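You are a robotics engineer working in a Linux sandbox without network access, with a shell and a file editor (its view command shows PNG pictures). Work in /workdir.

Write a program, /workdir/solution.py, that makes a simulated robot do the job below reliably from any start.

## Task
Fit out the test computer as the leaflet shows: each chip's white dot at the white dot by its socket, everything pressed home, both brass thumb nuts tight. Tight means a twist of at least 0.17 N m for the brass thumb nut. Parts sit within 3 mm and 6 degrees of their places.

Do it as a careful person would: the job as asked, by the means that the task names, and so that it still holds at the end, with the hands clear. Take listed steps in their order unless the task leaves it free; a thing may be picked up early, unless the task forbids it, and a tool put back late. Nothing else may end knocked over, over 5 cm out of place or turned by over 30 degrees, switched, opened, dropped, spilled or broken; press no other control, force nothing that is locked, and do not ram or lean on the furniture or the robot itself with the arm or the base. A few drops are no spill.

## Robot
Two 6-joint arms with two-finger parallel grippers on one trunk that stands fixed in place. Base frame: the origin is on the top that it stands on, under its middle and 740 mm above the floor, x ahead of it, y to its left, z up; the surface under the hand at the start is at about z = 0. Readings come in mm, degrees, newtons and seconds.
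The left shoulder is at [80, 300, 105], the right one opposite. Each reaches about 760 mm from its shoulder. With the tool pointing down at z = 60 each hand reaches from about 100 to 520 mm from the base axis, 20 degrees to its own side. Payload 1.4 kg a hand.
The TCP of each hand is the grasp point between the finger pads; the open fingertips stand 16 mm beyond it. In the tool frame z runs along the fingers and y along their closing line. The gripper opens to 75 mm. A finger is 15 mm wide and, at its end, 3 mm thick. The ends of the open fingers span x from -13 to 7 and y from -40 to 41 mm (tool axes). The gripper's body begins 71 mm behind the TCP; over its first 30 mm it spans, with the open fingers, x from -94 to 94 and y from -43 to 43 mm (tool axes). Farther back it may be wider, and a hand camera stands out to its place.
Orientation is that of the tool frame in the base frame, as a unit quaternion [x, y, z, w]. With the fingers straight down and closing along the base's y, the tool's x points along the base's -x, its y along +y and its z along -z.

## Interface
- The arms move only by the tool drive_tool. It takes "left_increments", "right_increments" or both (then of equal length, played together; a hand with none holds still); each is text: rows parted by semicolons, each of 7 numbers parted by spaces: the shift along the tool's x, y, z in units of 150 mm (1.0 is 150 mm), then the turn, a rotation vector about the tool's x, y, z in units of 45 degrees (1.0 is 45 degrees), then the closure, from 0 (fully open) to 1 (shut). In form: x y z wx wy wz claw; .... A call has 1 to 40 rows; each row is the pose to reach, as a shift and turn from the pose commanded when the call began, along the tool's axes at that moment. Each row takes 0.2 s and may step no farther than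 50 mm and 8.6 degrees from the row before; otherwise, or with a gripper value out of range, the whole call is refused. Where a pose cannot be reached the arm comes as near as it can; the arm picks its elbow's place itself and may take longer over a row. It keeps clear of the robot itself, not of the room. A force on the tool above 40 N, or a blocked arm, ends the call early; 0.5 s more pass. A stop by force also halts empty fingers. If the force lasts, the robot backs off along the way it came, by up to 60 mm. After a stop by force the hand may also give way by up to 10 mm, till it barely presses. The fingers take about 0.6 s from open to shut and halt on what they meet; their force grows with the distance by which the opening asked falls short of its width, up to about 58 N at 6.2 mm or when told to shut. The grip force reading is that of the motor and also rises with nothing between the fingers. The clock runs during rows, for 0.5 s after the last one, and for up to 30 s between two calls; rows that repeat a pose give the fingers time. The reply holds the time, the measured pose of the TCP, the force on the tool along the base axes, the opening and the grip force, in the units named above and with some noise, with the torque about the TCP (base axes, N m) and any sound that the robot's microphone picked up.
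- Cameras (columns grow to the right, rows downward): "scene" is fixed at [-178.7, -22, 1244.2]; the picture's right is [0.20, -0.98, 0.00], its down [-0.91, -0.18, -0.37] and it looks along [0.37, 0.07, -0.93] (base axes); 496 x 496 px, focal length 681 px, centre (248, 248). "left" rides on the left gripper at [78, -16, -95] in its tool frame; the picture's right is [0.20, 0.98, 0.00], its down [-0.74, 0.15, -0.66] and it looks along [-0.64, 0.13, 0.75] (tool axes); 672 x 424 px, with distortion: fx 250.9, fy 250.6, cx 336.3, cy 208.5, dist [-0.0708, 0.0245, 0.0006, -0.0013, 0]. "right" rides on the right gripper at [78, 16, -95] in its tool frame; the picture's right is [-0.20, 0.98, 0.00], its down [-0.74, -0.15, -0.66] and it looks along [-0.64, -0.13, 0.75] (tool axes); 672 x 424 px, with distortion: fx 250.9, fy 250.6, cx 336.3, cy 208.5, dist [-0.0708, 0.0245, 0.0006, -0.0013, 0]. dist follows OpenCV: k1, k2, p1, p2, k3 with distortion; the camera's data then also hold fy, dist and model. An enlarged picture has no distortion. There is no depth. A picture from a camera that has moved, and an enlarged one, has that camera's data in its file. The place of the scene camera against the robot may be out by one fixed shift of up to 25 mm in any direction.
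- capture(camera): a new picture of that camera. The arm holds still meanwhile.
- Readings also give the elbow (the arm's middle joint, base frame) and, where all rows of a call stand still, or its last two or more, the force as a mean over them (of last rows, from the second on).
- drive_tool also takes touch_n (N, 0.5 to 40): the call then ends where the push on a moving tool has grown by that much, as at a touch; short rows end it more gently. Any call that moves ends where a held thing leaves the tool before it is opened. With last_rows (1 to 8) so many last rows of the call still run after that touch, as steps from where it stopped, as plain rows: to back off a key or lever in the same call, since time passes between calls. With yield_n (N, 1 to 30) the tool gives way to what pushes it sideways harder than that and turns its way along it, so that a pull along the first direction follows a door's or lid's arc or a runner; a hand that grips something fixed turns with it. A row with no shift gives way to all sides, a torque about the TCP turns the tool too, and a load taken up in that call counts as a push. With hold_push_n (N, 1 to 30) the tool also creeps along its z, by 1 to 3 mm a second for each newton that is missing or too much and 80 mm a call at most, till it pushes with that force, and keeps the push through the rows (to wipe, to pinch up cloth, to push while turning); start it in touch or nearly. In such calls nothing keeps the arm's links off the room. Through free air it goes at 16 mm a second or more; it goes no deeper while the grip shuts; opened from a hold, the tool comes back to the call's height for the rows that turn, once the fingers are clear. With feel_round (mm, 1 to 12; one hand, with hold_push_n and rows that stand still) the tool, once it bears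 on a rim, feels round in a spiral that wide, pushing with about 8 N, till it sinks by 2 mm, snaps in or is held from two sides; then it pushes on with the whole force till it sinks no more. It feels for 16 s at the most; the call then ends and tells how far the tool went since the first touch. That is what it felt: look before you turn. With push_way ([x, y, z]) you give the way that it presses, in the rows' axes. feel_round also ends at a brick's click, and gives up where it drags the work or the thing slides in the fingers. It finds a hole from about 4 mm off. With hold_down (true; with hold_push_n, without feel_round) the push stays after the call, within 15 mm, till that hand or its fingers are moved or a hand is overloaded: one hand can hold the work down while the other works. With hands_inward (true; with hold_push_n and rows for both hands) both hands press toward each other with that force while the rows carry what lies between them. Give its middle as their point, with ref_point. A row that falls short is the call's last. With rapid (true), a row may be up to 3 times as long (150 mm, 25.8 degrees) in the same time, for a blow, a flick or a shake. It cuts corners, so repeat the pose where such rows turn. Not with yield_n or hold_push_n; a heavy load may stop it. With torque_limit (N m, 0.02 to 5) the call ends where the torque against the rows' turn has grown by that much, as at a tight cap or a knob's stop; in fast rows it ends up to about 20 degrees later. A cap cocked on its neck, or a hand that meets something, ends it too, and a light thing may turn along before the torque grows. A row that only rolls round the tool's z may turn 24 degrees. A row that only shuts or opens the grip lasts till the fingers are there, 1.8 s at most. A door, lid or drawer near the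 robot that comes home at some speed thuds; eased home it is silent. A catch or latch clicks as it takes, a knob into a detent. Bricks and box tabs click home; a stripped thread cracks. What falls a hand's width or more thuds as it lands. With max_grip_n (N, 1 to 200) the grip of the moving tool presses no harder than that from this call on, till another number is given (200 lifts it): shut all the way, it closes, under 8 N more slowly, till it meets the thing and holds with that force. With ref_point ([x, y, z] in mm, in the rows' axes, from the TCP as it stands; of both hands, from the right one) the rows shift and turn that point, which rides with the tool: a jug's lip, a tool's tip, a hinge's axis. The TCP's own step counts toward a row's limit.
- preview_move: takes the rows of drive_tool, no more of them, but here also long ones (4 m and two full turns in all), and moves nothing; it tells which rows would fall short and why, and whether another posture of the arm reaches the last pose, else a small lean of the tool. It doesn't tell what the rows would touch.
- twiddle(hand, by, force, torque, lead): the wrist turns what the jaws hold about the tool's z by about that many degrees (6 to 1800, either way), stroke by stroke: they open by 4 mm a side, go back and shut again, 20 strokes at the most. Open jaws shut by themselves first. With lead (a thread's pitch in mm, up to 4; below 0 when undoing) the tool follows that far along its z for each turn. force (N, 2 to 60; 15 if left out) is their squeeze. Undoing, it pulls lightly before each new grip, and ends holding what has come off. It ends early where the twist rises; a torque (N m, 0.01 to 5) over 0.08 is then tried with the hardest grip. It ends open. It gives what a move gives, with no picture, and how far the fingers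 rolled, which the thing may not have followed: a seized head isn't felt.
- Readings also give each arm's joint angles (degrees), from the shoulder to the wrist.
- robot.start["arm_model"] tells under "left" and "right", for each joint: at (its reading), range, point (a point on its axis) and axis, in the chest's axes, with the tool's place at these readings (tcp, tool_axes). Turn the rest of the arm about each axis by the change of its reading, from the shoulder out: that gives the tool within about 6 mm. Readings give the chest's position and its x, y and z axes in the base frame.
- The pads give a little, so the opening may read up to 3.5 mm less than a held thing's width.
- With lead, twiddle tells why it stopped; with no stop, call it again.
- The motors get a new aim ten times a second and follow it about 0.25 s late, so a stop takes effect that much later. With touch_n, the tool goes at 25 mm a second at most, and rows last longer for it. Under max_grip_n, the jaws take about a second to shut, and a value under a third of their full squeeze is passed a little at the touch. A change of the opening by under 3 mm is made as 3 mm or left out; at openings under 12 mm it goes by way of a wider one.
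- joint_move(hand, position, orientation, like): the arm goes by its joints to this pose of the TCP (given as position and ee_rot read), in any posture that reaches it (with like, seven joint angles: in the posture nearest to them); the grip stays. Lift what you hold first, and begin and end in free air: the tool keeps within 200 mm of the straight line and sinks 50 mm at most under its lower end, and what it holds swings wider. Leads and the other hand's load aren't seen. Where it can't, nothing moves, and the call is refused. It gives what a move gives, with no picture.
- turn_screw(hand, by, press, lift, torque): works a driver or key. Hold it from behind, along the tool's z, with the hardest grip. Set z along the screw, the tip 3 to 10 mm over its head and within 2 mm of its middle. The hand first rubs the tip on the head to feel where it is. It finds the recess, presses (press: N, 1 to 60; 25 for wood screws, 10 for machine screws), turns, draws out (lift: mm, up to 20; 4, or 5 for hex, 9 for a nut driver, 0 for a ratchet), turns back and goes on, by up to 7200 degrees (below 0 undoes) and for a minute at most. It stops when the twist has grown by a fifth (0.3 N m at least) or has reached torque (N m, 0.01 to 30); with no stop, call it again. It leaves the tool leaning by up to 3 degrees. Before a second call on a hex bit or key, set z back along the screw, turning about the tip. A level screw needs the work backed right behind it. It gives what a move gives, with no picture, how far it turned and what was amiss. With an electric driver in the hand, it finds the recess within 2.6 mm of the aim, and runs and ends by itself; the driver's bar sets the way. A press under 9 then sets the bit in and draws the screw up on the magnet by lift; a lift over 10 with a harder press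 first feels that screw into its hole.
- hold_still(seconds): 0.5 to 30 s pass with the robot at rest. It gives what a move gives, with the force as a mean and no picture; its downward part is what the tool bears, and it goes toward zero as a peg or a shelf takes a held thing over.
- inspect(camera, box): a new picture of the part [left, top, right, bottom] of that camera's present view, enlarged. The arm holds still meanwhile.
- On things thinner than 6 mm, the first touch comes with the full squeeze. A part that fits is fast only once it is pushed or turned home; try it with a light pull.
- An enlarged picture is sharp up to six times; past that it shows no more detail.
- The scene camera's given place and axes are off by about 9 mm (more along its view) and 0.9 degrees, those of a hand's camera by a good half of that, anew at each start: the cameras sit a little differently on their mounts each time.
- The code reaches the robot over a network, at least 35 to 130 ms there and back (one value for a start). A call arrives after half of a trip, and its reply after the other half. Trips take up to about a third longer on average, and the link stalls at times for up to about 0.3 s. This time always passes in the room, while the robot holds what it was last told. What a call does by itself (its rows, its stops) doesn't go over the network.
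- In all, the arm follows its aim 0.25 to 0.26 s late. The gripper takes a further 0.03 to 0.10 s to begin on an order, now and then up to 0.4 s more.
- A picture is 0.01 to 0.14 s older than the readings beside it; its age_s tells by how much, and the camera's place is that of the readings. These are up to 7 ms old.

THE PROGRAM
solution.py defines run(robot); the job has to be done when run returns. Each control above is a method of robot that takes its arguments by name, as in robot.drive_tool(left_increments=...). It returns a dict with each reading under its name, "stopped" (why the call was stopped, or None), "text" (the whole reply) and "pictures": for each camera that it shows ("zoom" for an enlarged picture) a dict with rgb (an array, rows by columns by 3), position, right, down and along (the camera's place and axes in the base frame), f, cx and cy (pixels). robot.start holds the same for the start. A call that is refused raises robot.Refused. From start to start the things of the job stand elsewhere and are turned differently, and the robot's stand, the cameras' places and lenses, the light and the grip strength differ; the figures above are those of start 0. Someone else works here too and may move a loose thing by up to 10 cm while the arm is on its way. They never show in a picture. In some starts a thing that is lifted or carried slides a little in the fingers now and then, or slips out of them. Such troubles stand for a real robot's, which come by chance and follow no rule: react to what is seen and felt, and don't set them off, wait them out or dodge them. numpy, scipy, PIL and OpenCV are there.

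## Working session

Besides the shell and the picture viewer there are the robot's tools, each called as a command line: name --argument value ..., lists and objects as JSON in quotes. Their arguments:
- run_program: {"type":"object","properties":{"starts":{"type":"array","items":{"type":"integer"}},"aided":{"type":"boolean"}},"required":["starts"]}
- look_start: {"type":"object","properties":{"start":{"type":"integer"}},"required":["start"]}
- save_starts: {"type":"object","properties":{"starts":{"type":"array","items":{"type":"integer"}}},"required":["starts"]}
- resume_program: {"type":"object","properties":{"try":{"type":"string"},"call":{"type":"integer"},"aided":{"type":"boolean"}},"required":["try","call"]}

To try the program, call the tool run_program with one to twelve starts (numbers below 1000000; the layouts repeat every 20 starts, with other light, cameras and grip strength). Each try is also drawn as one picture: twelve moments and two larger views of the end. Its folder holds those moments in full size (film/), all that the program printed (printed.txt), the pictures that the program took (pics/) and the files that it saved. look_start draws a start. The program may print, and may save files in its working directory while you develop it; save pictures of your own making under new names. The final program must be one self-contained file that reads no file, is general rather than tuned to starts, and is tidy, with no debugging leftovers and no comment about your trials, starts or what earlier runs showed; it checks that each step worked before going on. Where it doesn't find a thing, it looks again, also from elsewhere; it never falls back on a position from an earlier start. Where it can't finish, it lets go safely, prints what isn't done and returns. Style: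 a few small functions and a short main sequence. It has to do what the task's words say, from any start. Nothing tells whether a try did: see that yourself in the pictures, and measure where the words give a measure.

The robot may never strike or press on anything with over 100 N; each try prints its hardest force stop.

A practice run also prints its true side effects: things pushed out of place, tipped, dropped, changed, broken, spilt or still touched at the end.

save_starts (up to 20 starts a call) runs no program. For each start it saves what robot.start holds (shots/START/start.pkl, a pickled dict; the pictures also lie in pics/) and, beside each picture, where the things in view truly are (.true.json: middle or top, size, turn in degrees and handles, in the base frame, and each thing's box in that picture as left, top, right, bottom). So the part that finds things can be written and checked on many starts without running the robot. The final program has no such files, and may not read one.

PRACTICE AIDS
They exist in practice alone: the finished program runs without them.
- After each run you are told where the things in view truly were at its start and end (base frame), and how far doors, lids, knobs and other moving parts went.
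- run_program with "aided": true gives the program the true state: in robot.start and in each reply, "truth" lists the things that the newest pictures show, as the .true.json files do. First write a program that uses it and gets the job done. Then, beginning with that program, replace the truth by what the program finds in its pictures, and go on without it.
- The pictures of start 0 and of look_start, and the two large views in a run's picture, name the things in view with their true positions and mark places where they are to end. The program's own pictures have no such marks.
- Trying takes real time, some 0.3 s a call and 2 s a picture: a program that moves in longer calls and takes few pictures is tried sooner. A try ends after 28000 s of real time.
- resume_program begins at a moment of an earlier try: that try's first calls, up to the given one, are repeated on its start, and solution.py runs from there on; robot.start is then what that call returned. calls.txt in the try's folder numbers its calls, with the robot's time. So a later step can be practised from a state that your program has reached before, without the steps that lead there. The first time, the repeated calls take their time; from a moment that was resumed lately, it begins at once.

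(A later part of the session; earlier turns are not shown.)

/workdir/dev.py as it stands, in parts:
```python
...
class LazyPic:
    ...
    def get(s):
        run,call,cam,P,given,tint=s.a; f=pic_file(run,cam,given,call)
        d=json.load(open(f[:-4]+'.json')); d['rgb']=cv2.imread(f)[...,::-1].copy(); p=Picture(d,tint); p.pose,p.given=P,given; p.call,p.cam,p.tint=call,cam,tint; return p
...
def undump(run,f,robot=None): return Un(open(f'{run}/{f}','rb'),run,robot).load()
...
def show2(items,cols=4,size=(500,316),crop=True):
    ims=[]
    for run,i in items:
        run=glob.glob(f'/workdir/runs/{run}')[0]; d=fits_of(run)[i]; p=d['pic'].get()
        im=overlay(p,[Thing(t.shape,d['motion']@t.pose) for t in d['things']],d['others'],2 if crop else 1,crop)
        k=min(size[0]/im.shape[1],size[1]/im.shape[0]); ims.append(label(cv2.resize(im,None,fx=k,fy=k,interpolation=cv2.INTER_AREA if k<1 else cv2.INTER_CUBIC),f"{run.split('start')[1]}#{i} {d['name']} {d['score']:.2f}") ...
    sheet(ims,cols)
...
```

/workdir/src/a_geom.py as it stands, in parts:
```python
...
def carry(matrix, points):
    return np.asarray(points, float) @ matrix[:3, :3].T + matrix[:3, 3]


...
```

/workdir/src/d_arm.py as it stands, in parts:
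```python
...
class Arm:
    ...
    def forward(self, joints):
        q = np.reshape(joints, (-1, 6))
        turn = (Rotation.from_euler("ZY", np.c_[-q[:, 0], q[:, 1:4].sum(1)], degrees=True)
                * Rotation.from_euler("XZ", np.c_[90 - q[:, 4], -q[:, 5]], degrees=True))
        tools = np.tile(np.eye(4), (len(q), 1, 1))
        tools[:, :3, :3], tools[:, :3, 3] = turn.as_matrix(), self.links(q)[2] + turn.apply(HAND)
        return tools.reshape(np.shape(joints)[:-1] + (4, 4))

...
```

run_program --starts '[13,5,17,2,14,1]' --aided true

```text
start 13: the program ran to its end; ended at 1142 s after 576 calls; force stops 0; side effects: none; picture: runs/044_start13/film.png
truly, at the start (base frame, mm): card clamp bar middle [467.0, 111.0, 4.0], turned 20.0 degrees; processor chip middle [244.0, 211.0, 16.0], turned -86.0 degrees; video chip middle [331.0, 257.0, 16.0], turned 94.0 degrees; test rom chip middle [239.0, 284.0, 16.0], turned 94.0 degrees; test rom chip middle [285.0, 280.0, 16.0], turned -86.0 degrees; clock chip middle [289.0, 212.0, 18.0], turned -86.0 degrees; heat sink middle [474.0, 253.0, 6.0], turned -95.0 degrees; blade fuse middle [256.0, 391.0, 3.0], turned -31.0 degrees; blade fuse middle [164.0, 208.0, 3.0], turned -29.0 degrees; memory module middle [159.0, -190.0, 20.0], turned -86.0 degrees; memory module middle [187.0, -188.0, 20.0], turned -86.0 degrees; memory module middle [215.0, -186.0, 20.0], turned -86.0 degrees; memory module middle [242.0, -184.0, 20.0], turned -86.0 degrees; blue plug-in card middle [312.0, -179.0, 41.0], turned -86.0 degrees; yellow plug-in card middle [346.0, -177.0, 41.0], turned -86.0 degrees; red plug-in card middle [278.0, -181.0, 41.0], turned -86.0 degrees
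truly, at the end (base frame, mm): card clamp bar middle [467.0, 111.0, 4.0], turned 20.0 degrees; processor chip middle [277.0, 118.0, 20.0], turned -90.0 degrees; video chip middle [277.0, 46.0, 20.0], turned -90.0 degrees; test rom chip middle [277.0, -67.0, 20.0], turned -90.0 degrees; test rom chip middle [277.0, -16.0, 20.0], turned -90.0 degrees; clock chip middle [237.0, 122.0, 23.0], turned -90.0 degrees; heat sink middle [277.0, 46.0, 29.0], turned 90.0 degrees; blade fuse middle [239.0, 14.0, 26.0], turned -90.0 degrees; blade fuse middle [239.0, 56.0, 26.0], turned 90.0 degrees; memory module middle [328.0, -38.0, 29.0], turned -90.0 degrees; memory module middle [352.0, -38.0, 29.0], turned -90.0 degrees; memory module middle [376.0, -38.0, 29.0], turned -90.0 degrees; blue plug-in card middle [312.0, -179.0, 41.0], turned -86.0 degrees; yellow plug-in card middle [346.0, -177.0, 41.0], turned -86.0 degrees; red plug-in card middle [278.0, -182.0, 41.0], turned -86.0 degrees; brass thumb nut middle [424.0, -152.0, 7.0], turned -21.0 degrees
steps done 12
Traceback (most recent call last):
  File "/workdir/dev.py", line 113, in harness
    try: body(R)
         ~~~~^^^
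  File "solution.py", line 10, in body
    log('STEP',k,kind.name); do_step(cell,kind,place); checkpoint(); done=k+1
                             ~~~~~~~^^^^^^^^^^^^^^^^^
  File "/workdir/all.py", line 1587, in do_step
core.Trouble: the red card is not fitted

calls 576 robot s 1141 real 726 (in calls 573) cpu 114

start 5: the program ran to its end; ended at 872 s after 453 calls; force stops 1, the hardest at 40 N; side effects: none; picture: runs/044_start5/film.png
truly, at the start (base frame, mm): card clamp bar middle [464.0, 65.0, 4.0], turned -12.0 degrees; processor chip middle [233.0, 273.0, 16.0], turned -97.0 degrees; video chip middle [328.0, 302.0, 16.0], turned 83.0 degrees; test rom chip middle [243.0, 346.0, 16.0], turned 83.0 degrees; test rom chip middle [287.0, 334.0, 16.0], turned -97.0 degrees; clock chip middle [278.0, 266.0, 18.0], turned -97.0 degrees; heat sink middle [487.0, 285.0, 6.0], turned -128.0 degrees; blade fuse middle [489.0, 213.0, 3.0], turned 84.0 degrees; blade fuse middle [86.0, 84.0, 3.0], turned 151.0 degrees; memory module middle [269.0, -258.0, 20.0], turned -74.0 degrees; memory module middle [295.0, -251.0, 20.0], turned -74.0 degrees; memory module middle [322.0, -243.0, 20.0], turned -74.0 degrees; memory module middle [349.0, -235.0, 20.0], turned -74.0 degrees; blue plug-in card middle [416.0, -216.0, 41.0], turned -74.0 degrees; yellow plug-in card middle [449.0, -206.0, 41.0], turned -74.0 degrees; red plug-in card middle [384.0, -225.0, 41.0], turned -74.0 degrees
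truly, at the end (base frame, mm): card clamp bar middle [464.0, 65.0, 4.0], turned -12.0 degrees; processor chip middle [252.0, 99.0, 20.0], turned -82.0 degrees; video chip middle [261.0, 28.0, 20.0], turned -82.0 degrees; test rom chip middle [276.0, -84.0, 20.0], turned -82.0 degrees; test rom chip middle [270.0, -34.0, 20.0], turned -83.0 degrees; clock chip middle [212.0, 98.0, 23.0], turned -83.0 degrees; heat sink middle [487.0, 285.0, 6.0], turned -128.0 degrees; blade fuse middle [489.0, 213.0, 3.0], turned 84.0 degrees; blade fuse middle [210.0, 11.0, 17.0], turned 94.0 degrees; memory module middle [269.0, -258.0, 20.0], turned -74.0 degrees; memory module middle [295.0, -251.0, 20.0], turned -74.0 degrees; memory module middle [322.0, -243.0, 20.0], turned -74.0 degrees; memory module middle [349.0, -235.0, 20.0], turned -74.0 degrees; blue plug-in card middle [416.0, -216.0, 41.0], turned -74.0 degrees; yellow plug-in card middle [449.0, -206.0, 41.0], turned -74.0 degrees; red plug-in card middle [384.0, -225.0, 41.0], turned -74.0 degrees
steps done 5
Traceback (most recent call last):
  File "/workdir/dev.py", line 113, in harness
    try: body(R)
         ~~~~^^^
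  File "solution.py", line 10, in body
    log('STEP',k,kind.name); do_step(cell,kind,place); checkpoint(); done=k+1
                             ~~~~~~~^^^^^^^^^^^^^^^^^
  File "/workdir/all.py", line 1587, in do_step
core.Trouble: the fuse is not fitted

calls 453 robot s 871 real 553 (in calls 401) cpu 112

start 17: the program ran to its end; ended at 636 s after 350 calls; force stops 0; side effects: pc fuse is still touched; picture: runs/044_start17/film.png
truly, at the start (base frame, mm): card clamp bar middle [451.0, 208.0, 4.0], turned 5.0 degrees; processor chip middle [197.0, 369.0, 16.0], turned -93.0 degrees; video chip middle [289.0, 404.0, 16.0], turned 87.0 degrees; test rom chip middle [201.0, 442.0, 16.0], turned 87.0 degrees; test rom chip middle [246.0, 433.0, 16.0], turned -93.0 degrees; clock chip middle [242.0, 365.0, 18.0], turned -93.0 degrees; heat sink middle [413.0, 514.0, 6.0], turned 10.0 degrees; blade fuse middle [418.0, 357.0, 3.0], turned -165.0 degrees; blade fuse middle [337.0, 498.0, 3.0], turned -59.0 degrees; memory module middle [165.0, -73.0, 20.0], turned -82.0 degrees; memory module middle [193.0, -69.0, 20.0], turned -82.0 degrees; memory module middle [221.0, -65.0, 20.0], turned -82.0 degrees; memory module middle [249.0, -61.0, 20.0], turned -82.0 degrees; blue plug-in card middle [318.0, -52.0, 41.0], turned -82.0 degrees; yellow plug-in card middle [351.0, -47.0, 41.0], turned -82.0 degrees; red plug-in card middle [284.0, -56.0, 41.0], turned -82.0 degrees
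truly, at the end (base frame, mm): card clamp bar middle [451.0, 208.0, 4.0], turned 5.0 degrees; processor chip middle [277.0, 268.0, 20.0], turned -90.0 degrees; video chip middle [277.0, 196.0, 20.0], turned -91.0 degrees; test rom chip middle [277.0, 134.0, 20.0], turned -90.0 degrees; test rom chip middle [277.0, 83.0, 20.0], turned -90.0 degrees; clock chip middle [237.0, 272.0, 22.0], turned -91.0 degrees; heat sink middle [413.0, 514.0, 6.0], turned 10.0 degrees; blade fuse middle [228.0, 211.0, 27.0], turned 89.0 degrees; blade fuse middle [337.0, 498.0, 3.0], turned -59.0 degrees; memory module middle [165.0, -73.0, 20.0], turned -82.0 degrees; memory module middle [193.0, -69.0, 20.0], turned -82.0 degrees; memory module middle [221.0, -65.0, 20.0], turned -82.0 degrees; memory module middle [249.0, -61.0, 20.0], turned -82.0 degrees; blue plug-in card middle [319.0, -51.0, 41.0], turned -82.0 degrees; yellow plug-in card middle [351.0, -47.0, 41.0], turned -82.0 degrees; red plug-in card middle [284.0, -56.0, 41.0], turned -82.0 degrees
steps done 5
Traceback (most recent call last):
  File "/workdir/dev.py", line 113, in harness
    try: body(R)
         ~~~~^^^
  File "solution.py", line 10, in body
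    log('STEP',k,kind.name); do_step(cell,kind,place); checkpoint(); done=k+1
                             ~~~~~~~^^^^^^^^^^^^^^^^^
  File "/workdir/all.py", line 1586, in do_step
  File "/workdir/all.py", line 1568, in recover
  File "/workdir/all.py", line 1583, in do_step
  File "/workdir/all.py", line 1555, in fit_part
  File "/workdir/all.py", line 1436, in insert
  File "/workdir/all.py", line 1421, in line_up
  File "/workdir/all.py", line 657, in settle
core.Trouble: the hand met something

calls 350 robot s 636 real 451 (in calls 329) cpu 76

start 2: the program ran to its end; ended at 697 s after 376 calls; force stops 0; side effects: pc fuse is still touched; pc base is still touched; picture: runs/044_start2/film.png
truly, at the start (base frame, mm): card clamp bar middle [479.0, 227.0, 4.0], turned -16.0 degrees; processor chip middle [255.0, 386.0, 16.0], turned -83.0 degrees; video chip middle [340.0, 438.0, 16.0], turned 97.0 degrees; test rom chip middle [246.0, 459.0, 16.0], turned 97.0 degrees; test rom chip middle [292.0, 458.0, 16.0], turned -83.0 degrees; clock chip middle [300.0, 390.0, 18.0], turned -83.0 degrees; heat sink middle [81.0, 447.0, 6.0], turned 29.0 degrees; blade fuse middle [146.0, 128.0, 3.0], turned 146.0 degrees; blade fuse middle [358.0, 357.0, 3.0], turned 45.0 degrees; memory module middle [158.0, -41.0, 20.0], turned -96.0 degrees; memory module middle [186.0, -44.0, 20.0], turned -96.0 degrees; memory module middle [214.0, -47.0, 20.0], turned -96.0 degrees; memory module middle [242.0, -50.0, 20.0], turned -96.0 degrees; blue plug-in card middle [311.0, -57.0, 41.0], turned -96.0 degrees; yellow plug-in card middle [345.0, -61.0, 41.0], turned -96.0 degrees; red plug-in card middle [277.0, -54.0, 41.0], turned -96.0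 degrees
truly, at the end (base frame, mm): card clamp bar middle [479.0, 227.0, 4.0], turned -16.0 degrees; processor chip middle [277.0, 268.0, 20.0], turned -90.0 degrees; video chip middle [277.0, 196.0, 20.0], turned -90.0 degrees; test rom chip middle [277.0, 134.0, 20.0], turned -90.0 degrees; test rom chip middle [277.0, 83.0, 20.0], turned -90.0 degrees; clock chip middle [237.0, 272.0, 23.0], turned -90.0 degrees; blade fuse middle [237.0, 208.0, 55.0], turned 90.0 degrees; blade fuse middle [358.0, 357.0, 3.0], turned 45.0 degrees; memory module middle [158.0, -41.0, 20.0], turned -96.0 degrees; memory module middle [186.0, -44.0, 20.0], turned -96.0 degrees; memory module middle [214.0, -47.0, 20.0], turned -96.0 degrees; memory module middle [242.0, -50.0, 20.0], turned -96.0 degrees; blue plug-in card middle [311.0, -57.0, 41.0], turned -96.0 degrees; yellow plug-in card middle [345.0, -61.0, 41.0], turned -96.0 degrees; red plug-in card middle [277.0, -54.0, 41.0], turned -96.0 degrees; brass thumb nut middle [466.0, 114.0, 7.0], turned 24.0 degrees
steps done 5
Traceback (most recent call last):
  File "/workdir/dev.py", line 113, in harness
    try: body(R)
         ~~~~^^^
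  File "solution.py", line 10, in body
    log('STEP',k,kind.name); do_step(cell,kind,place); checkpoint(); done=k+1
                             ~~~~~~~^^^^^^^^^^^^^^^^^
  File "/workdir/all.py", line 1586, in do_step
  File "/workdir/all.py", line 1568, in recover
  File "/workdir/all.py", line 1583, in do_step
  File "/workdir/all.py", line 1555, in fit_part
  File "/workdir/all.py", line 1436, in insert
  File "/workdir/all.py", line 1422, in line_up
core.Trouble: the fuse can't be lined up

calls 376 robot s 697 real 473 (in calls 359) cpu 70

start 14: the program ran to its end; ended at 609 s after 310 calls; force stops 0; side effects: pc fuse is still touched; picture: runs/044_start14/film.png
truly, at the start (base frame, mm): card clamp bar middle [453.0, 345.0, 4.0], turned 1.0 degrees; processor chip middle [180.0, 481.0, 16.0], turned -83.0 degrees; video chip middle [264.0, 532.0, 16.0], turned 97.0 degrees; test rom chip middle [171.0, 554.0, 16.0], turned 97.0 degrees; test rom chip middle [217.0, 553.0, 16.0], turned -83.0 degrees; clock chip middle [246.0, 465.0, 12.0], turned 102.0 degrees; heat sink middle [471.0, 219.0, 6.0], turned -169.0 degrees; blade fuse middle [479.0, 481.0, 3.0], turned 45.0 degrees; blade fuse middle [352.0, 514.0, 9.0], turned -11.0 degrees; memory module middle [121.0, 72.0, 20.0], turned -111.0 degrees; memory module middle [147.0, 62.0, 20.0], turned -111.0 degrees; memory module middle [173.0, 52.0, 20.0], turned -111.0 degrees; memory module middle [199.0, 42.0, 20.0], turned -111.0 degrees; blue plug-in card middle [264.0, 18.0, 41.0], turned -111.0 degrees; yellow plug-in card middle [296.0, 6.0, 41.0], turned -111.0 degrees; red plug-in card middle [232.0, 30.0, 41.0], turned -111.0 degrees
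truly, at the end (base frame, mm): card clamp bar middle [453.0, 345.0, 4.0], turned 1.0 degrees; processor chip middle [277.0, 368.0, 20.0], turned -90.0 degrees; video chip middle [277.0, 296.0, 20.0], turned -90.0 degrees; test rom chip middle [277.0, 234.0, 20.0], turned -90.0 degrees; test rom chip middle [277.0, 183.0, 20.0], turned -90.0 degrees; clock chip middle [237.0, 372.0, 23.0], turned -90.0 degrees; heat sink middle [471.0, 219.0, 6.0], turned -169.0 degrees; blade fuse middle [203.0, 303.0, 48.0], turned 90.0 degrees; blade fuse middle [352.0, 514.0, 9.0], turned -11.0 degrees; memory module middle [121.0, 72.0, 20.0], turned -111.0 degrees; memory module middle [147.0, 62.0, 20.0], turned -111.0 degrees; memory module middle [173.0, 52.0, 20.0], turned -111.0 degrees; memory module middle [199.0, 42.0, 20.0], turned -111.0 degrees; blue plug-in card middle [264.0, 18.0, 41.0], turned -111.0 degrees; yellow plug-in card middle [296.0, 6.0, 41.0], turned -111.0 degrees; red plug-in card middle [232.0, 30.0, 41.0], turned -111.0 degrees
steps done 5
Traceback (most recent call last):
  File "/workdir/dev.py", line 113, in harness
    try: body(R)
         ~~~~^^^
  File "solution.py", line 10, in body
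    log('STEP',k,kind.name); do_step(cell,kind,place); checkpoint(); done=k+1
                             ~~~~~~~^^^^^^^^^^^^^^^^^
  File "/workdir/all.py", line 1586, in do_step
  File "/workdir/all.py", line 1568, in recover
  File "/workdir/all.py", line 1583, in do_step
  File "/workdir/all.py", line 1555, in fit_part
  File "/workdir/all.py", line 1434, in insert
  File "/workdir/all.py", line 861, in travel
core.Trouble: the arm was stopped on its way

calls 310 robot s 609 real 411 (in calls 293) cpu 73

start 1: the program ran to its end; ended at 506 s after 270 calls; force stops 1, the hardest at 40 N; side effects: pc fuse is still touched; picture: runs/044_start1/film.png
truly, at the start (base frame, mm): card clamp bar middle [478.0, 422.0, 4.0], turned 16.0 degrees; processor chip middle [226.0, 520.0, 16.0], turned -89.0 degrees; video chip middle [315.0, 562.0, 16.0], turned 91.0 degrees; test rom chip middle [225.0, 594.0, 16.0], turned 91.0 degrees; test rom chip middle [270.0, 588.0, 16.0], turned -89.0 degrees; clock chip middle [271.0, 520.0, 18.0], turned -89.0 degrees; heat sink middle [453.0, 664.0, 6.0], turned -21.0 degrees; blade fuse middle [290.0, 693.0, 3.0], turned 10.0 degrees; blade fuse middle [359.0, 486.0, 6.0], turned 92.0 degrees; memory module middle [157.0, 103.0, 20.0], turned -97.0 degrees; memory module middle [185.0, 100.0, 20.0], turned -97.0 degrees; memory module middle [212.0, 97.0, 20.0], turned -97.0 degrees; memory module middle [240.0, 94.0, 20.0], turned -97.0 degrees; blue plug-in card middle [309.0, 86.0, 41.0], turned -97.0 degrees; yellow plug-in card middle [343.0, 82.0, 41.0], turned -97.0 degrees; red plug-in card middle [276.0, 90.0, 41.0], turned -97.0 degrees
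truly, at the end (base frame, mm): card clamp bar middle [478.0, 422.0, 4.0], turned 16.0 degrees; processor chip middle [277.0, 418.0, 20.0], turned -90.0 degrees; video chip middle [277.0, 346.0, 20.0], turned -90.0 degrees; test rom chip middle [277.0, 284.0, 20.0], turned -90.0 degrees; test rom chip middle [277.0, 233.0, 20.0], turned -90.0 degrees; clock chip middle [237.0, 422.0, 23.0], turned -91.0 degrees; heat sink middle [453.0, 664.0, 6.0], turned -21.0 degrees; blade fuse middle [290.0, 693.0, 3.0], turned 10.0 degrees; blade fuse middle [134.0, 635.0, 23.0], turned 61.0 degrees; memory module middle [157.0, 103.0, 20.0], turned -97.0 degrees; memory module middle [185.0, 100.0, 20.0], turned -97.0 degrees; memory module middle [212.0, 97.0, 20.0], turned -97.0 degrees; memory module middle [240.0, 94.0, 20.0], turned -97.0 degrees; blue plug-in card middle [309.0, 86.0, 41.0], turned -97.0 degrees; yellow plug-in card middle [343.0, 82.0, 41.0], turned -97.0 degrees; red plug-in card middle [276.0, 90.0, 41.0], turned -97.0 degrees
steps done 5
Traceback (most recent call last):
  File "/workdir/dev.py", line 113, in harness
    try: body(R)
         ~~~~^^^
  File "solution.py", line 10, in body
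    log('STEP',k,kind.name); do_step(cell,kind,place); checkpoint(); done=k+1
                             ~~~~~~~^^^^^^^^^^^^^^^^^
  File "/workdir/all.py", line 1586, in do_step
  File "/workdir/all.py", line 1568, in recover
  File "/workdir/all.py", line 1583, in do_step
  File "/workdir/all.py", line 1550, in fit_part
  File "/workdir/all.py", line 1545, in fetch
  File "/workdir/all.py", line 1358, in put_down
  File "/workdir/all.py", line 861, in travel
core.Trouble: the arm was stopped on its way

calls 270 robot s 506 real 345 (in calls 238) cpu 63
```

```bash
cd /workdir && python summ.py '044_*' | cut -c1-420
```

```text
== 044_start1
103 #0 proce L t-0. SLID.. s0.6(0.85) s0.0(0.89)
132 #1 video L t-0... s1.0(1.00) s-0.0(1.00)
164 #2 ROM L t-0... s-0.0(0.95) s0.0(1.00)
195 #3 ROM L t-0... s0.3(0.99) s0.3(0.98)
226 #4 clock L t-0... s1.4(0.88) s0.4(0.99)
259 #5 fuse L(relay) t-10 <stopped in row 14 (left hand):@270> !!@270 Trouble('the arm was stopped on its way')
== 044_start13
100 #0 proce L t10... s0.8(0.97) s-0.1(0.96)
135 #1 video L t-0.. s1.6(0.90) s0.2(0.99)
166 #2 ROM L t-0... s0.9(0.95) s0.1(1.00)
201 #3 ROM L t-0. SLID. s0.1(0.98) s0.1(0.99)
232 #4 clock L t-0... s0.9(0.75) s0.0(0.91)
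268 #5 fuse R t-46 SLID stood-3.. p20=0.2 s0.5(0.80)
309 #6 fuse L t-46 stood-13.. p20=-0.9 s-0.3(0.91)
351 #7 heat L t-0 !!@364 Lost('the heat sink is not where it was') look look L t-0.. s1.7(0.78) s1.8(0.86) s0.2(0.92)
416 #8 memor R t-0... p22=0.3 s0.2(0.60)
444 #9 memor R t-0... p22=0.6 s-0.0(0.54)
472 #10 memor R t-0.... p22=0.4 s0.2(0.49)
505 #11 memor R t10 SLID... p22=-0.6 s-0.6(0.73)
531 #12 red R t-20 !!@534 Lost('the red card is not where it was') look R t-20 !!@544 Lost('the red card is not where it was') look look R t-20 !!@557 Lost('the red card is not where it was') look R t-20 !!@567 Lost('the red card is not where it was') look look
== 044_start14
97 #0 proce L t-0... s1.0(0.86) s-0.1(0.77)
133 #1 video L t-0... s1.1(0.98) s-0.0(1.00)
165 #2 ROM L t-0.. s1.3(0.99) s0.2(1.00)
193 #3 ROM L t-0.. s1.1(0.96) s0.2(1.00)
223 #4 clock L t-0 SLID... s-0.0(0.90) s0.0(0.99)
255 #5 fuse L(relay) t10 L t30 SLID <None@303> <None@304> <None@305> stood-28 <None@310> !!@310 Trouble('the arm was stopped on its way')
== 044_start17
103 #0 proce L t-0 SLID... s0.9(0.87) s-0.1(0.86)
134 #1 video L t-0.. s0.4(0.97) s0.4(0.97)
167 #2 ROM L t-0.... s1.5(0.94) s0.1(0.99)
208 #3 ROM L t10.. s0.3(1.00) s0.4(1.00)
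238 #4 clock L t-0... s0.5(0.88) s0.2(0.82)
269 #5 fuse L t30 stood-32 SLID. SLID.. p20=6.2 p27=5.3. SLID. SLID. SLID. SLID. <None@342> <None@343> SLID p20=6.5 <None@345> SLID p27=6.7. <None@350> !!@350 Trouble('the hand met something')
== 044_start2
106 #0 proce L t-0.. s0.5(0.85) s-0.5(0.89)
138 #1 video L t-0... s0.0(0.99) s-0.1(1.00)
174 #2 ROM L t-0... s0.0(0.93) s0.1(1.00)
208 #3 ROM L t-0... s-0.1(0.94) s-0.2(0.98)
244 #4 clock L t-0... s0.9(0.98) s-0.2(0.97)
281 #5 fuse L(relay) t10 L t30 stood30 SLID. SLID. SLID. SLID. SLID... !!@376 Trouble("the fuse can't be lined up")
== 044_start5
113 #0 proce L t10..... s-0.2(0.93) s-0.3(0.78)
159 #1 video L t-0... s1.3(0.90) s0.3(0.98)
198 #2 ROM L t-0.. s1.4(0.93) s0.2(0.99)
229 #3 ROM L t-10.. s1.1(0.93) s0.1(0.99)
263 #4 clock L t-0.. s0.8(0.72) s-0.3(0.90)
294 #5 fuse L t30 stood-18 SLID..... SLID p20=-3.8 s6.2(0.20) !!@355 Lost('the fuse is not where it was') look look look look L(relay) t-30 !!@379 Lost('the fuse is not where it was') look look look look look L(relay) t-0 <stopped in row 8 (left hand): @410> !!@410 Trouble('the arm was stopped on its way') look look look look L t30 !!@438 Lost('the fuse is not where it was') look look look look
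```

```bash
cd /workdir && for s in 17 2 5; do echo == $s; sed -n '/STEP 5/,$p' runs/044_start$s/log.txt | grep -v "sight\|see_part" | sed 's/  */ /g' | grep -B6 -A5 " swung" | cut -c1-190 | head -12; done; echo; grep -h REPLY runs/044_start14/log.txt runs/044_start1/log.txt runs/044_start5/log.txt| cut -c1-330 | head -8
```

```text
== 17
 269 503 STEP 5 fuse
 269 503 MOVE fuse left True 3.4540659797283366 [410.02 369.17 -0.05 -0.23 -0.21 -73.66] tilt 29.999999999999996 [-3.67 0. 16.66]
 278 516 gripped [ 0.1 -0. -0.18 0. 0.18 -0. ] 17.6
 281 525 fit#202 see_held fuse 0.73 n=112 [-1.4 -0.2 -1.1 -0.2 0.1 0.1] 0.1s
 281 525 fit#203 see_held fuse 0.79 n=113 [-0.2 0.1 -2.9 -0.2 2.2 0.1] 0.3s
 304 561 swung 45 10.681980290224896 [([250.0, 197.0, 21.0], [12.0, 30.0], 89.0, 42), ([337.0, 498.0, 3.0], [0.0, 5.0], -59.0, 90)] [-3.2 -4.9 1.1]
 305 561 fit#205 stand_up FUSE 0.18 n=104 [-0.3 0.1 2.9 -0. 6.2 -0. ] 0.3s
 305 561 fit#206 stand_up FUSE 0.15 n=110 [-0.8 0. 4.2 -0.1 15. -0.1] 0.2s
 305 561 fit#207 stand_up FUSE 0.28 n=63 [-0.4 -1. 0.2 0.1 7.7 -0.1] 0.3s
 305 561 fit#208 stand_up FUSE 0.37 n=45 [-0. -0.9 -0.6 0.1 0.3 -0. ] 0.2s
 305 561 stood -31.690944971316547 [11.89 8.5 -6.11 -1.69 31.71 -1.37]
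== 2
 281 532 MOVE fuse left False 5.174770652669018 [ 161.06 133.45 -0.11 0.07 -0.07 -123.47] tilt 10.0 [-1.4 0. 16.93]
 291 548 gripped [ 1.78 0. -3.42 0. 0.14 -0. ] 17.8
 297 564 MOVE fuse left True 3.574002012368405 [231.4 528.88 0. 0. 0. 150. ] tilt 29.999999999999996 [-3.67 0. 16.66]
 306 576 gripped [ 2.59 0. -3.2 0. 0.15 -0. ] 17.8
 309 583 fit#204 see_held fuse 0.69 n=106 [-0.9 0.8 -0.4 0.7 0.1 -0.5] 0.1s
 309 583 fit#205 see_held fuse 0.74 n=107 [-1.9 0.6 0.6 0.3 8. -0.7] 0.3s
 331 617 swung 45 -16.560908030762153 [([235.0, 209.0, 29.0], [22.0, 36.0], 91.0, 60), ([358.0, 357.0, 3.0], [0.0, 5.0], 45.0, 90)] [-2.9 -0.6 4.1]
 332 617 fit#207 stand_up FUSE 0.24 n=56 [ 1.1 0.1 -6. 0.2 -21.7 -0.1] 0.3s
 332 617 fit#208 stand_up FUSE 0.32 n=60 [ 0.7 1.6 -1.6 -0.1 -16.2 -0.3] 0.2s
 332 617 fit#209 stand_up FUSE 0.00 n=0 [ 0. 0. 0. 0. -0. 0.] 0.3s
 332 617 fit#210 stand_up FUSE 0.12 n=37 [ 0. 0.5 2.1 -0.1 -0.3 0. ] 0.2s
 332 617 stood 29.522822077027953 [-18.38 -2.27 -1.15 1.58 -29.51 0.41]
== 5
 294 584 STEP 5 fuse
 294 584 MOVE fuse left True 3.7817249821522436 [ 100.14 90.96 -0.05 -0.44 0.18 -121.77] tilt 29.999999999999996 [-3.67 0. 16.66]
 304 601 gripped [ 3.55 0. -1.84 0. 0.53 -0. ] 17.7
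 307 607 fit#218 see_held fuse 0.78 n=99 [-0.4 0.5 -0.3 -0.1 0.1 0.2] 0.0s
 307 607 fit#219 see_held fuse 0.79 n=89 [-1. 0.5 0.2 -0. 7.1 0. ] 0.3s
 326 636 swung 36 -1.9862351890335557 [([489.0, 213.0, 3.0], [0.0, 5.0], 84.0, 90), ([233.0, 57.0, 33.0], [26.0, 41.0], 89.0, 58)] [-3.7 -0.3 10.5]
 327 636 fit#221 stand_up FUSE 0.24 n=63 [ 0. 0. -0.5 0.1 -0.9 -0.2] 0.2s
 327 636 fit#222 stand_up FUSE 0.15 n=85 [-0.4 0. 2.2 0.4 7.2 -0.1] 0.2s
 327 636 fit#223 stand_up FUSE 0.39 n=62 [-0.1 0. -6.4 0. 1. -0. ] 0.2s
 327 636 fit#224 stand_up FUSE 0.38 n=63 [ 0.5 -0. -7.3 -0.3 -11.9 -0.2] 0.2s
 327 636 stood -17.90005261530311 [-1.6 -1.01 9.14 0.21 17.9 -0.54]

 303    597   REPLY drive_tool {} | None | left hand out of reach, approached as far as the arm can: row 1 (row 1: the arm would meet the robot's body; short by 3.0 mm and 0.0 degrees) / left joints allow a turn about the tool's z of: [120.0, -130.0]
 304    598   REPLY drive_tool {} | None | left hand out of reach, approached as far as the arm can: row 1 (row 1: the arm would meet the robot's body; short by 3.0 mm and 1.0 degrees) / left joints allow a turn about the tool's z of: [120.0, -130.0]
 305    599   REPLY drive_tool {} | None | left hand out of reach, approached as far as the arm can: row 1 (row 1: the arm would meet the robot's body; short by 4.0 mm and 1.0 degrees) / left joints allow a turn about the tool's z of: [120.0, -130.0]
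 310    609   REPLY drive_tool {} | None | left hand out of reach, approached as far as the arm can: row 6 (row 6: the arm would meet the robot's body; short by 4.0 mm and 7.0 degrees) / left joints allow a turn about the tool's z of: [0.0, -130.0]
 270    506   REPLY drive_tool {} | stopped in row 14 (left hand): the force on the tool passed its limit at 40 N (the readings are from after the stop); the commanded pose is now the measured one | left joints allow a turn about the tool's z of: [100.0, -140.0] / the left forearm leant on something, up to 15 N / stops so far: 1
 410    790   REPLY drive_tool {} | stopped in row 8 (left hand): the force on the tool passed its limit at 40 N (the readings are from after the stop); the commanded pose is now the measured one | left joints allow a turn about the tool's z of: [190.0, -50.0] / stops so far: 1, the hardest at 40 N
```

```bash
cd /workdir && python - <<'E'
from dev import *
for s,lo,hi in ((17,281,305),(2,309,332),(13,278,296),(13,320,340)):
    run=f'runs/044_start{s}'; D=undump(run,'drives.pkl'); c=undump(run,'cell.pkl'); print('==',s)
    for d in D:
        a=c.arms[d['side']=='right']
        if lo<d['n']<hi and (d['n']%2 or s==13): 
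            T,M=a.forward(d['told']+d['offsets']),a.forward(d['joints']+d['offsets'])
            print(d['n'],carry(T,(1,0,14)).round(0),carry(M,(1,0,14)).round(1),d['force'],d['kw'].get('max_grip_n',''))
E
grep -h "swung\|stood" runs/044_start13/log.txt | cut -c1-200; python -c "
from dev import *
show2([('044_start17',202),('044_start17',208),('044_start2',204),('044_start2',208),('044_start5',218),('044_start5',223)],cols=3,size=(600,380),crop=False)"
```

```text
== 17
283 [254. 210.  33.] [255.  207.2  37.3] [-2.2 -1.8  3.8] 
285 [254. 213.  33.] [255.4 208.2  38. ] [-2.6 -1.   3.9] 
287 [253. 215.  23.] [255.9 208.2  37.2] [ 0.8 -2.8 10.5] 
289 [243. 215.  24.] [258.4 206.9  33.8] [ 0.5 -2.1  6.8] 
291 [237. 215.  24.] [258.9 206.6  33. ] [ 4.9 -2.8  7.5] 
293 [231. 215.  24.] [258.  205.   31.6] [ 4.  -1.8  6.3] 
295 [225. 215.  24.] [255.4 203.9  30.4] [ 4.3 -0.8  6. ] 
297 [219. 215.  24.] [247.4 202.5  29.9] [ 4.4 -3.4  3.6] 
299 [213. 214.  24.] [246.1 201.3  28.4] [ 6.2 -2.3  2.7] 
301 [207. 214.  24.] [244.1 200.4  27.9] [ 6.1 -1.3  3.3] 
303 [241. 215.  25.] [245.6 202.   29. ] [-3.9 -6.2  2. ] 
== 2
311 [265. 206.  37.] [265.9 202.2  38.2] [ 0.  -2.2 -0.5] 
313 [265. 208.  37.] [266.9 202.6  38.4] [ 1.2 -1.5  1.7] 
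315 [264. 210.  29.] [267.9 202.7  36.9] [ 0.6 -2.3  6.2] 
317 [254. 210.  29.] [269.2 201.9  34.9] [ 3.2 -2.5  4.4] 
319 [248. 210.  29.] [268.5 201.2  33.7] [ 3.8 -1.4  3.8] 
321 [242. 210.  29.] [264.2 199.9  33.3] [ 3.7 -2.2  2.8] 
323 [236. 210.  29.] [260.7 199.2  32.9] [ 4.6 -2.1  1.8] 
325 [230. 210.  29.] [260.  197.6  31.9] [ 6.2 -2.7  0.6] 
327 [224. 210.  29.] [259.1 196.6  31.2] [ 6.1 -1.6  0.8] 
329 [218. 210.  29.] [229.2 206.1  31.8] [ 2.3 -1.1  2.3] 
331 [225. 210.  29.] [229.1 207.5  33.6] [-2.9 -0.6  4.1] 50
== 13
279 [164. 200.  31.] [164.8 198.6  25.6] [ 0.7 -0.8 -1.4] 
280 [252.  47.  48.] [250.7  48.5  47.8] [-0.8 -1.1 -0.9] 
282 [253.  48.  38.] [253.3  47.6  38.8] [0.4 1.7 0.2] 
283 [252.  48.  39.] [252.1  48.   39.1] [-0.4 -2.1  0.8] 
284 [253.  49.  34.] [253.2  48.1  35. ] [0.9 0.5 0. ] 
285 [253.  49.  34.] [253.1  48.1  34.5] [ 0.5 -0.1  0.8] 3
286 [243.  49.  34.] [246.8  47.4  31.9] [ 3.1  2.3 -0.6] 
287 [240.  49.  34.] [245.9  47.8  32.5] [ 3.1  3.2 -0.2] 
288 [237.  49.  34.] [245.5  48.1  32.6] [3.  0.4 0.6] 
289 [234.  49.  34.] [245.2  48.2  32.9] [ 3.3  2.1 -1.2] 
290 [231.  49.  34.] [244.7  48.1  33.1] [3.1 1.  1.1] 
291 [228.  50.  34.] [242.5  47.9  34.2] [ 2.4 -1.7 -0.9] 
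292 [225.  50.  35.] [239.7  48.5  35.2] [ 2.6  0.3 -0.7] 
293 [222.  50.  37.] [233.8  48.8  36. ] [ 1.6  1.4 -0.8] 
294 [231.  49.  37.] [235.4  49.3  38. ] [-0.1 -1.4 -0.2] 
295 [231.  49.  37.] [235.2  49.7  38.1] [ 1.  -0.4  0.2] 50
== 13
321 [223.   6.  46.] [223.9   6.7  48.3] [-3.4  4.2 -1.5] 
323 [222.   6.  38.] [222.    5.3  39.8] [-0.5  0.3  0.4] 
324 [223.   5.  31.] [222.1   5.   32.9] [-0.2 -1.5  0.7] 
325 [223.   5.  31.] [222.2   4.5  32.2] [-1.4 -0.3 -0.1] 3
326 [233.   5.  31.] [227.    5.8  30.8] [-1.7  0.7 -0.2] 
327 [236.   5.  31.] [227.3   6.5  31. ] [-3.1  0.1  0.6] 
328 [239.   5.  31.] [227.6   6.8  31.4] [-3.7  0.5 -0.4] 
329 [242.   5.  31.] [228.2   7.   31.5] [-3.9  0.9 -1.5] 
330 [245.   5.  31.] [229.1   7.   31.9] [-4.   0.9 -0.6] 
331 [248.   5.  31.] [231.2   7.   32.9] [-3.4  0.8  0.3] 
332 [251.   5.  32.] [236.5   7.1  34. ] [-3.1  1.6 -0.1] 
333 [240.   5.  34.] [234.6   6.4  33.4] [ 1.2 -1.8  0.3] 
334 [240.   5.  34.] [234.7   6.6  33.5] [ 0.5 -1.  -0.5] 50
336 [233.   5.  49.] [232.4   4.8  46.1] [ 1.3 -1.4  1.4] 
337 [243.   5.  54.] [241.2   6.5  54.4] [-3.4  2.3 -0.1] 
339 [241.   7.  42.] [240.1   6.8  44. ] [-1.8  1.5  0. ] 
 295    591 swung 30 -2.4429415821092437 [([256.0, 391.0, 3.0], [0.0, 5.0], -31.0, 90), ([244.0, 56.0, 30.0], [21.0, 40.0], 90.0, 0)] [ 1.  -0.4  0.2]
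 296    591 stood -2.5566453797959983 [-0.53 -0.05 -0.99  0.68 -2.56  0.22]
 334    659 swung 27 2.367885412582094 [([233.0, 15.0, 26.0], [16.0, 36.0], -90.0, 11), ([239.0, 56.0, 26.0], [17.0, 36.0], 90.0, 0)] [ 0.5 -1.  -0.5]
 335    659 stood -13.479685692168806 [ -5.48   0.39   0.56   0.95 -13.48   0.11]
```

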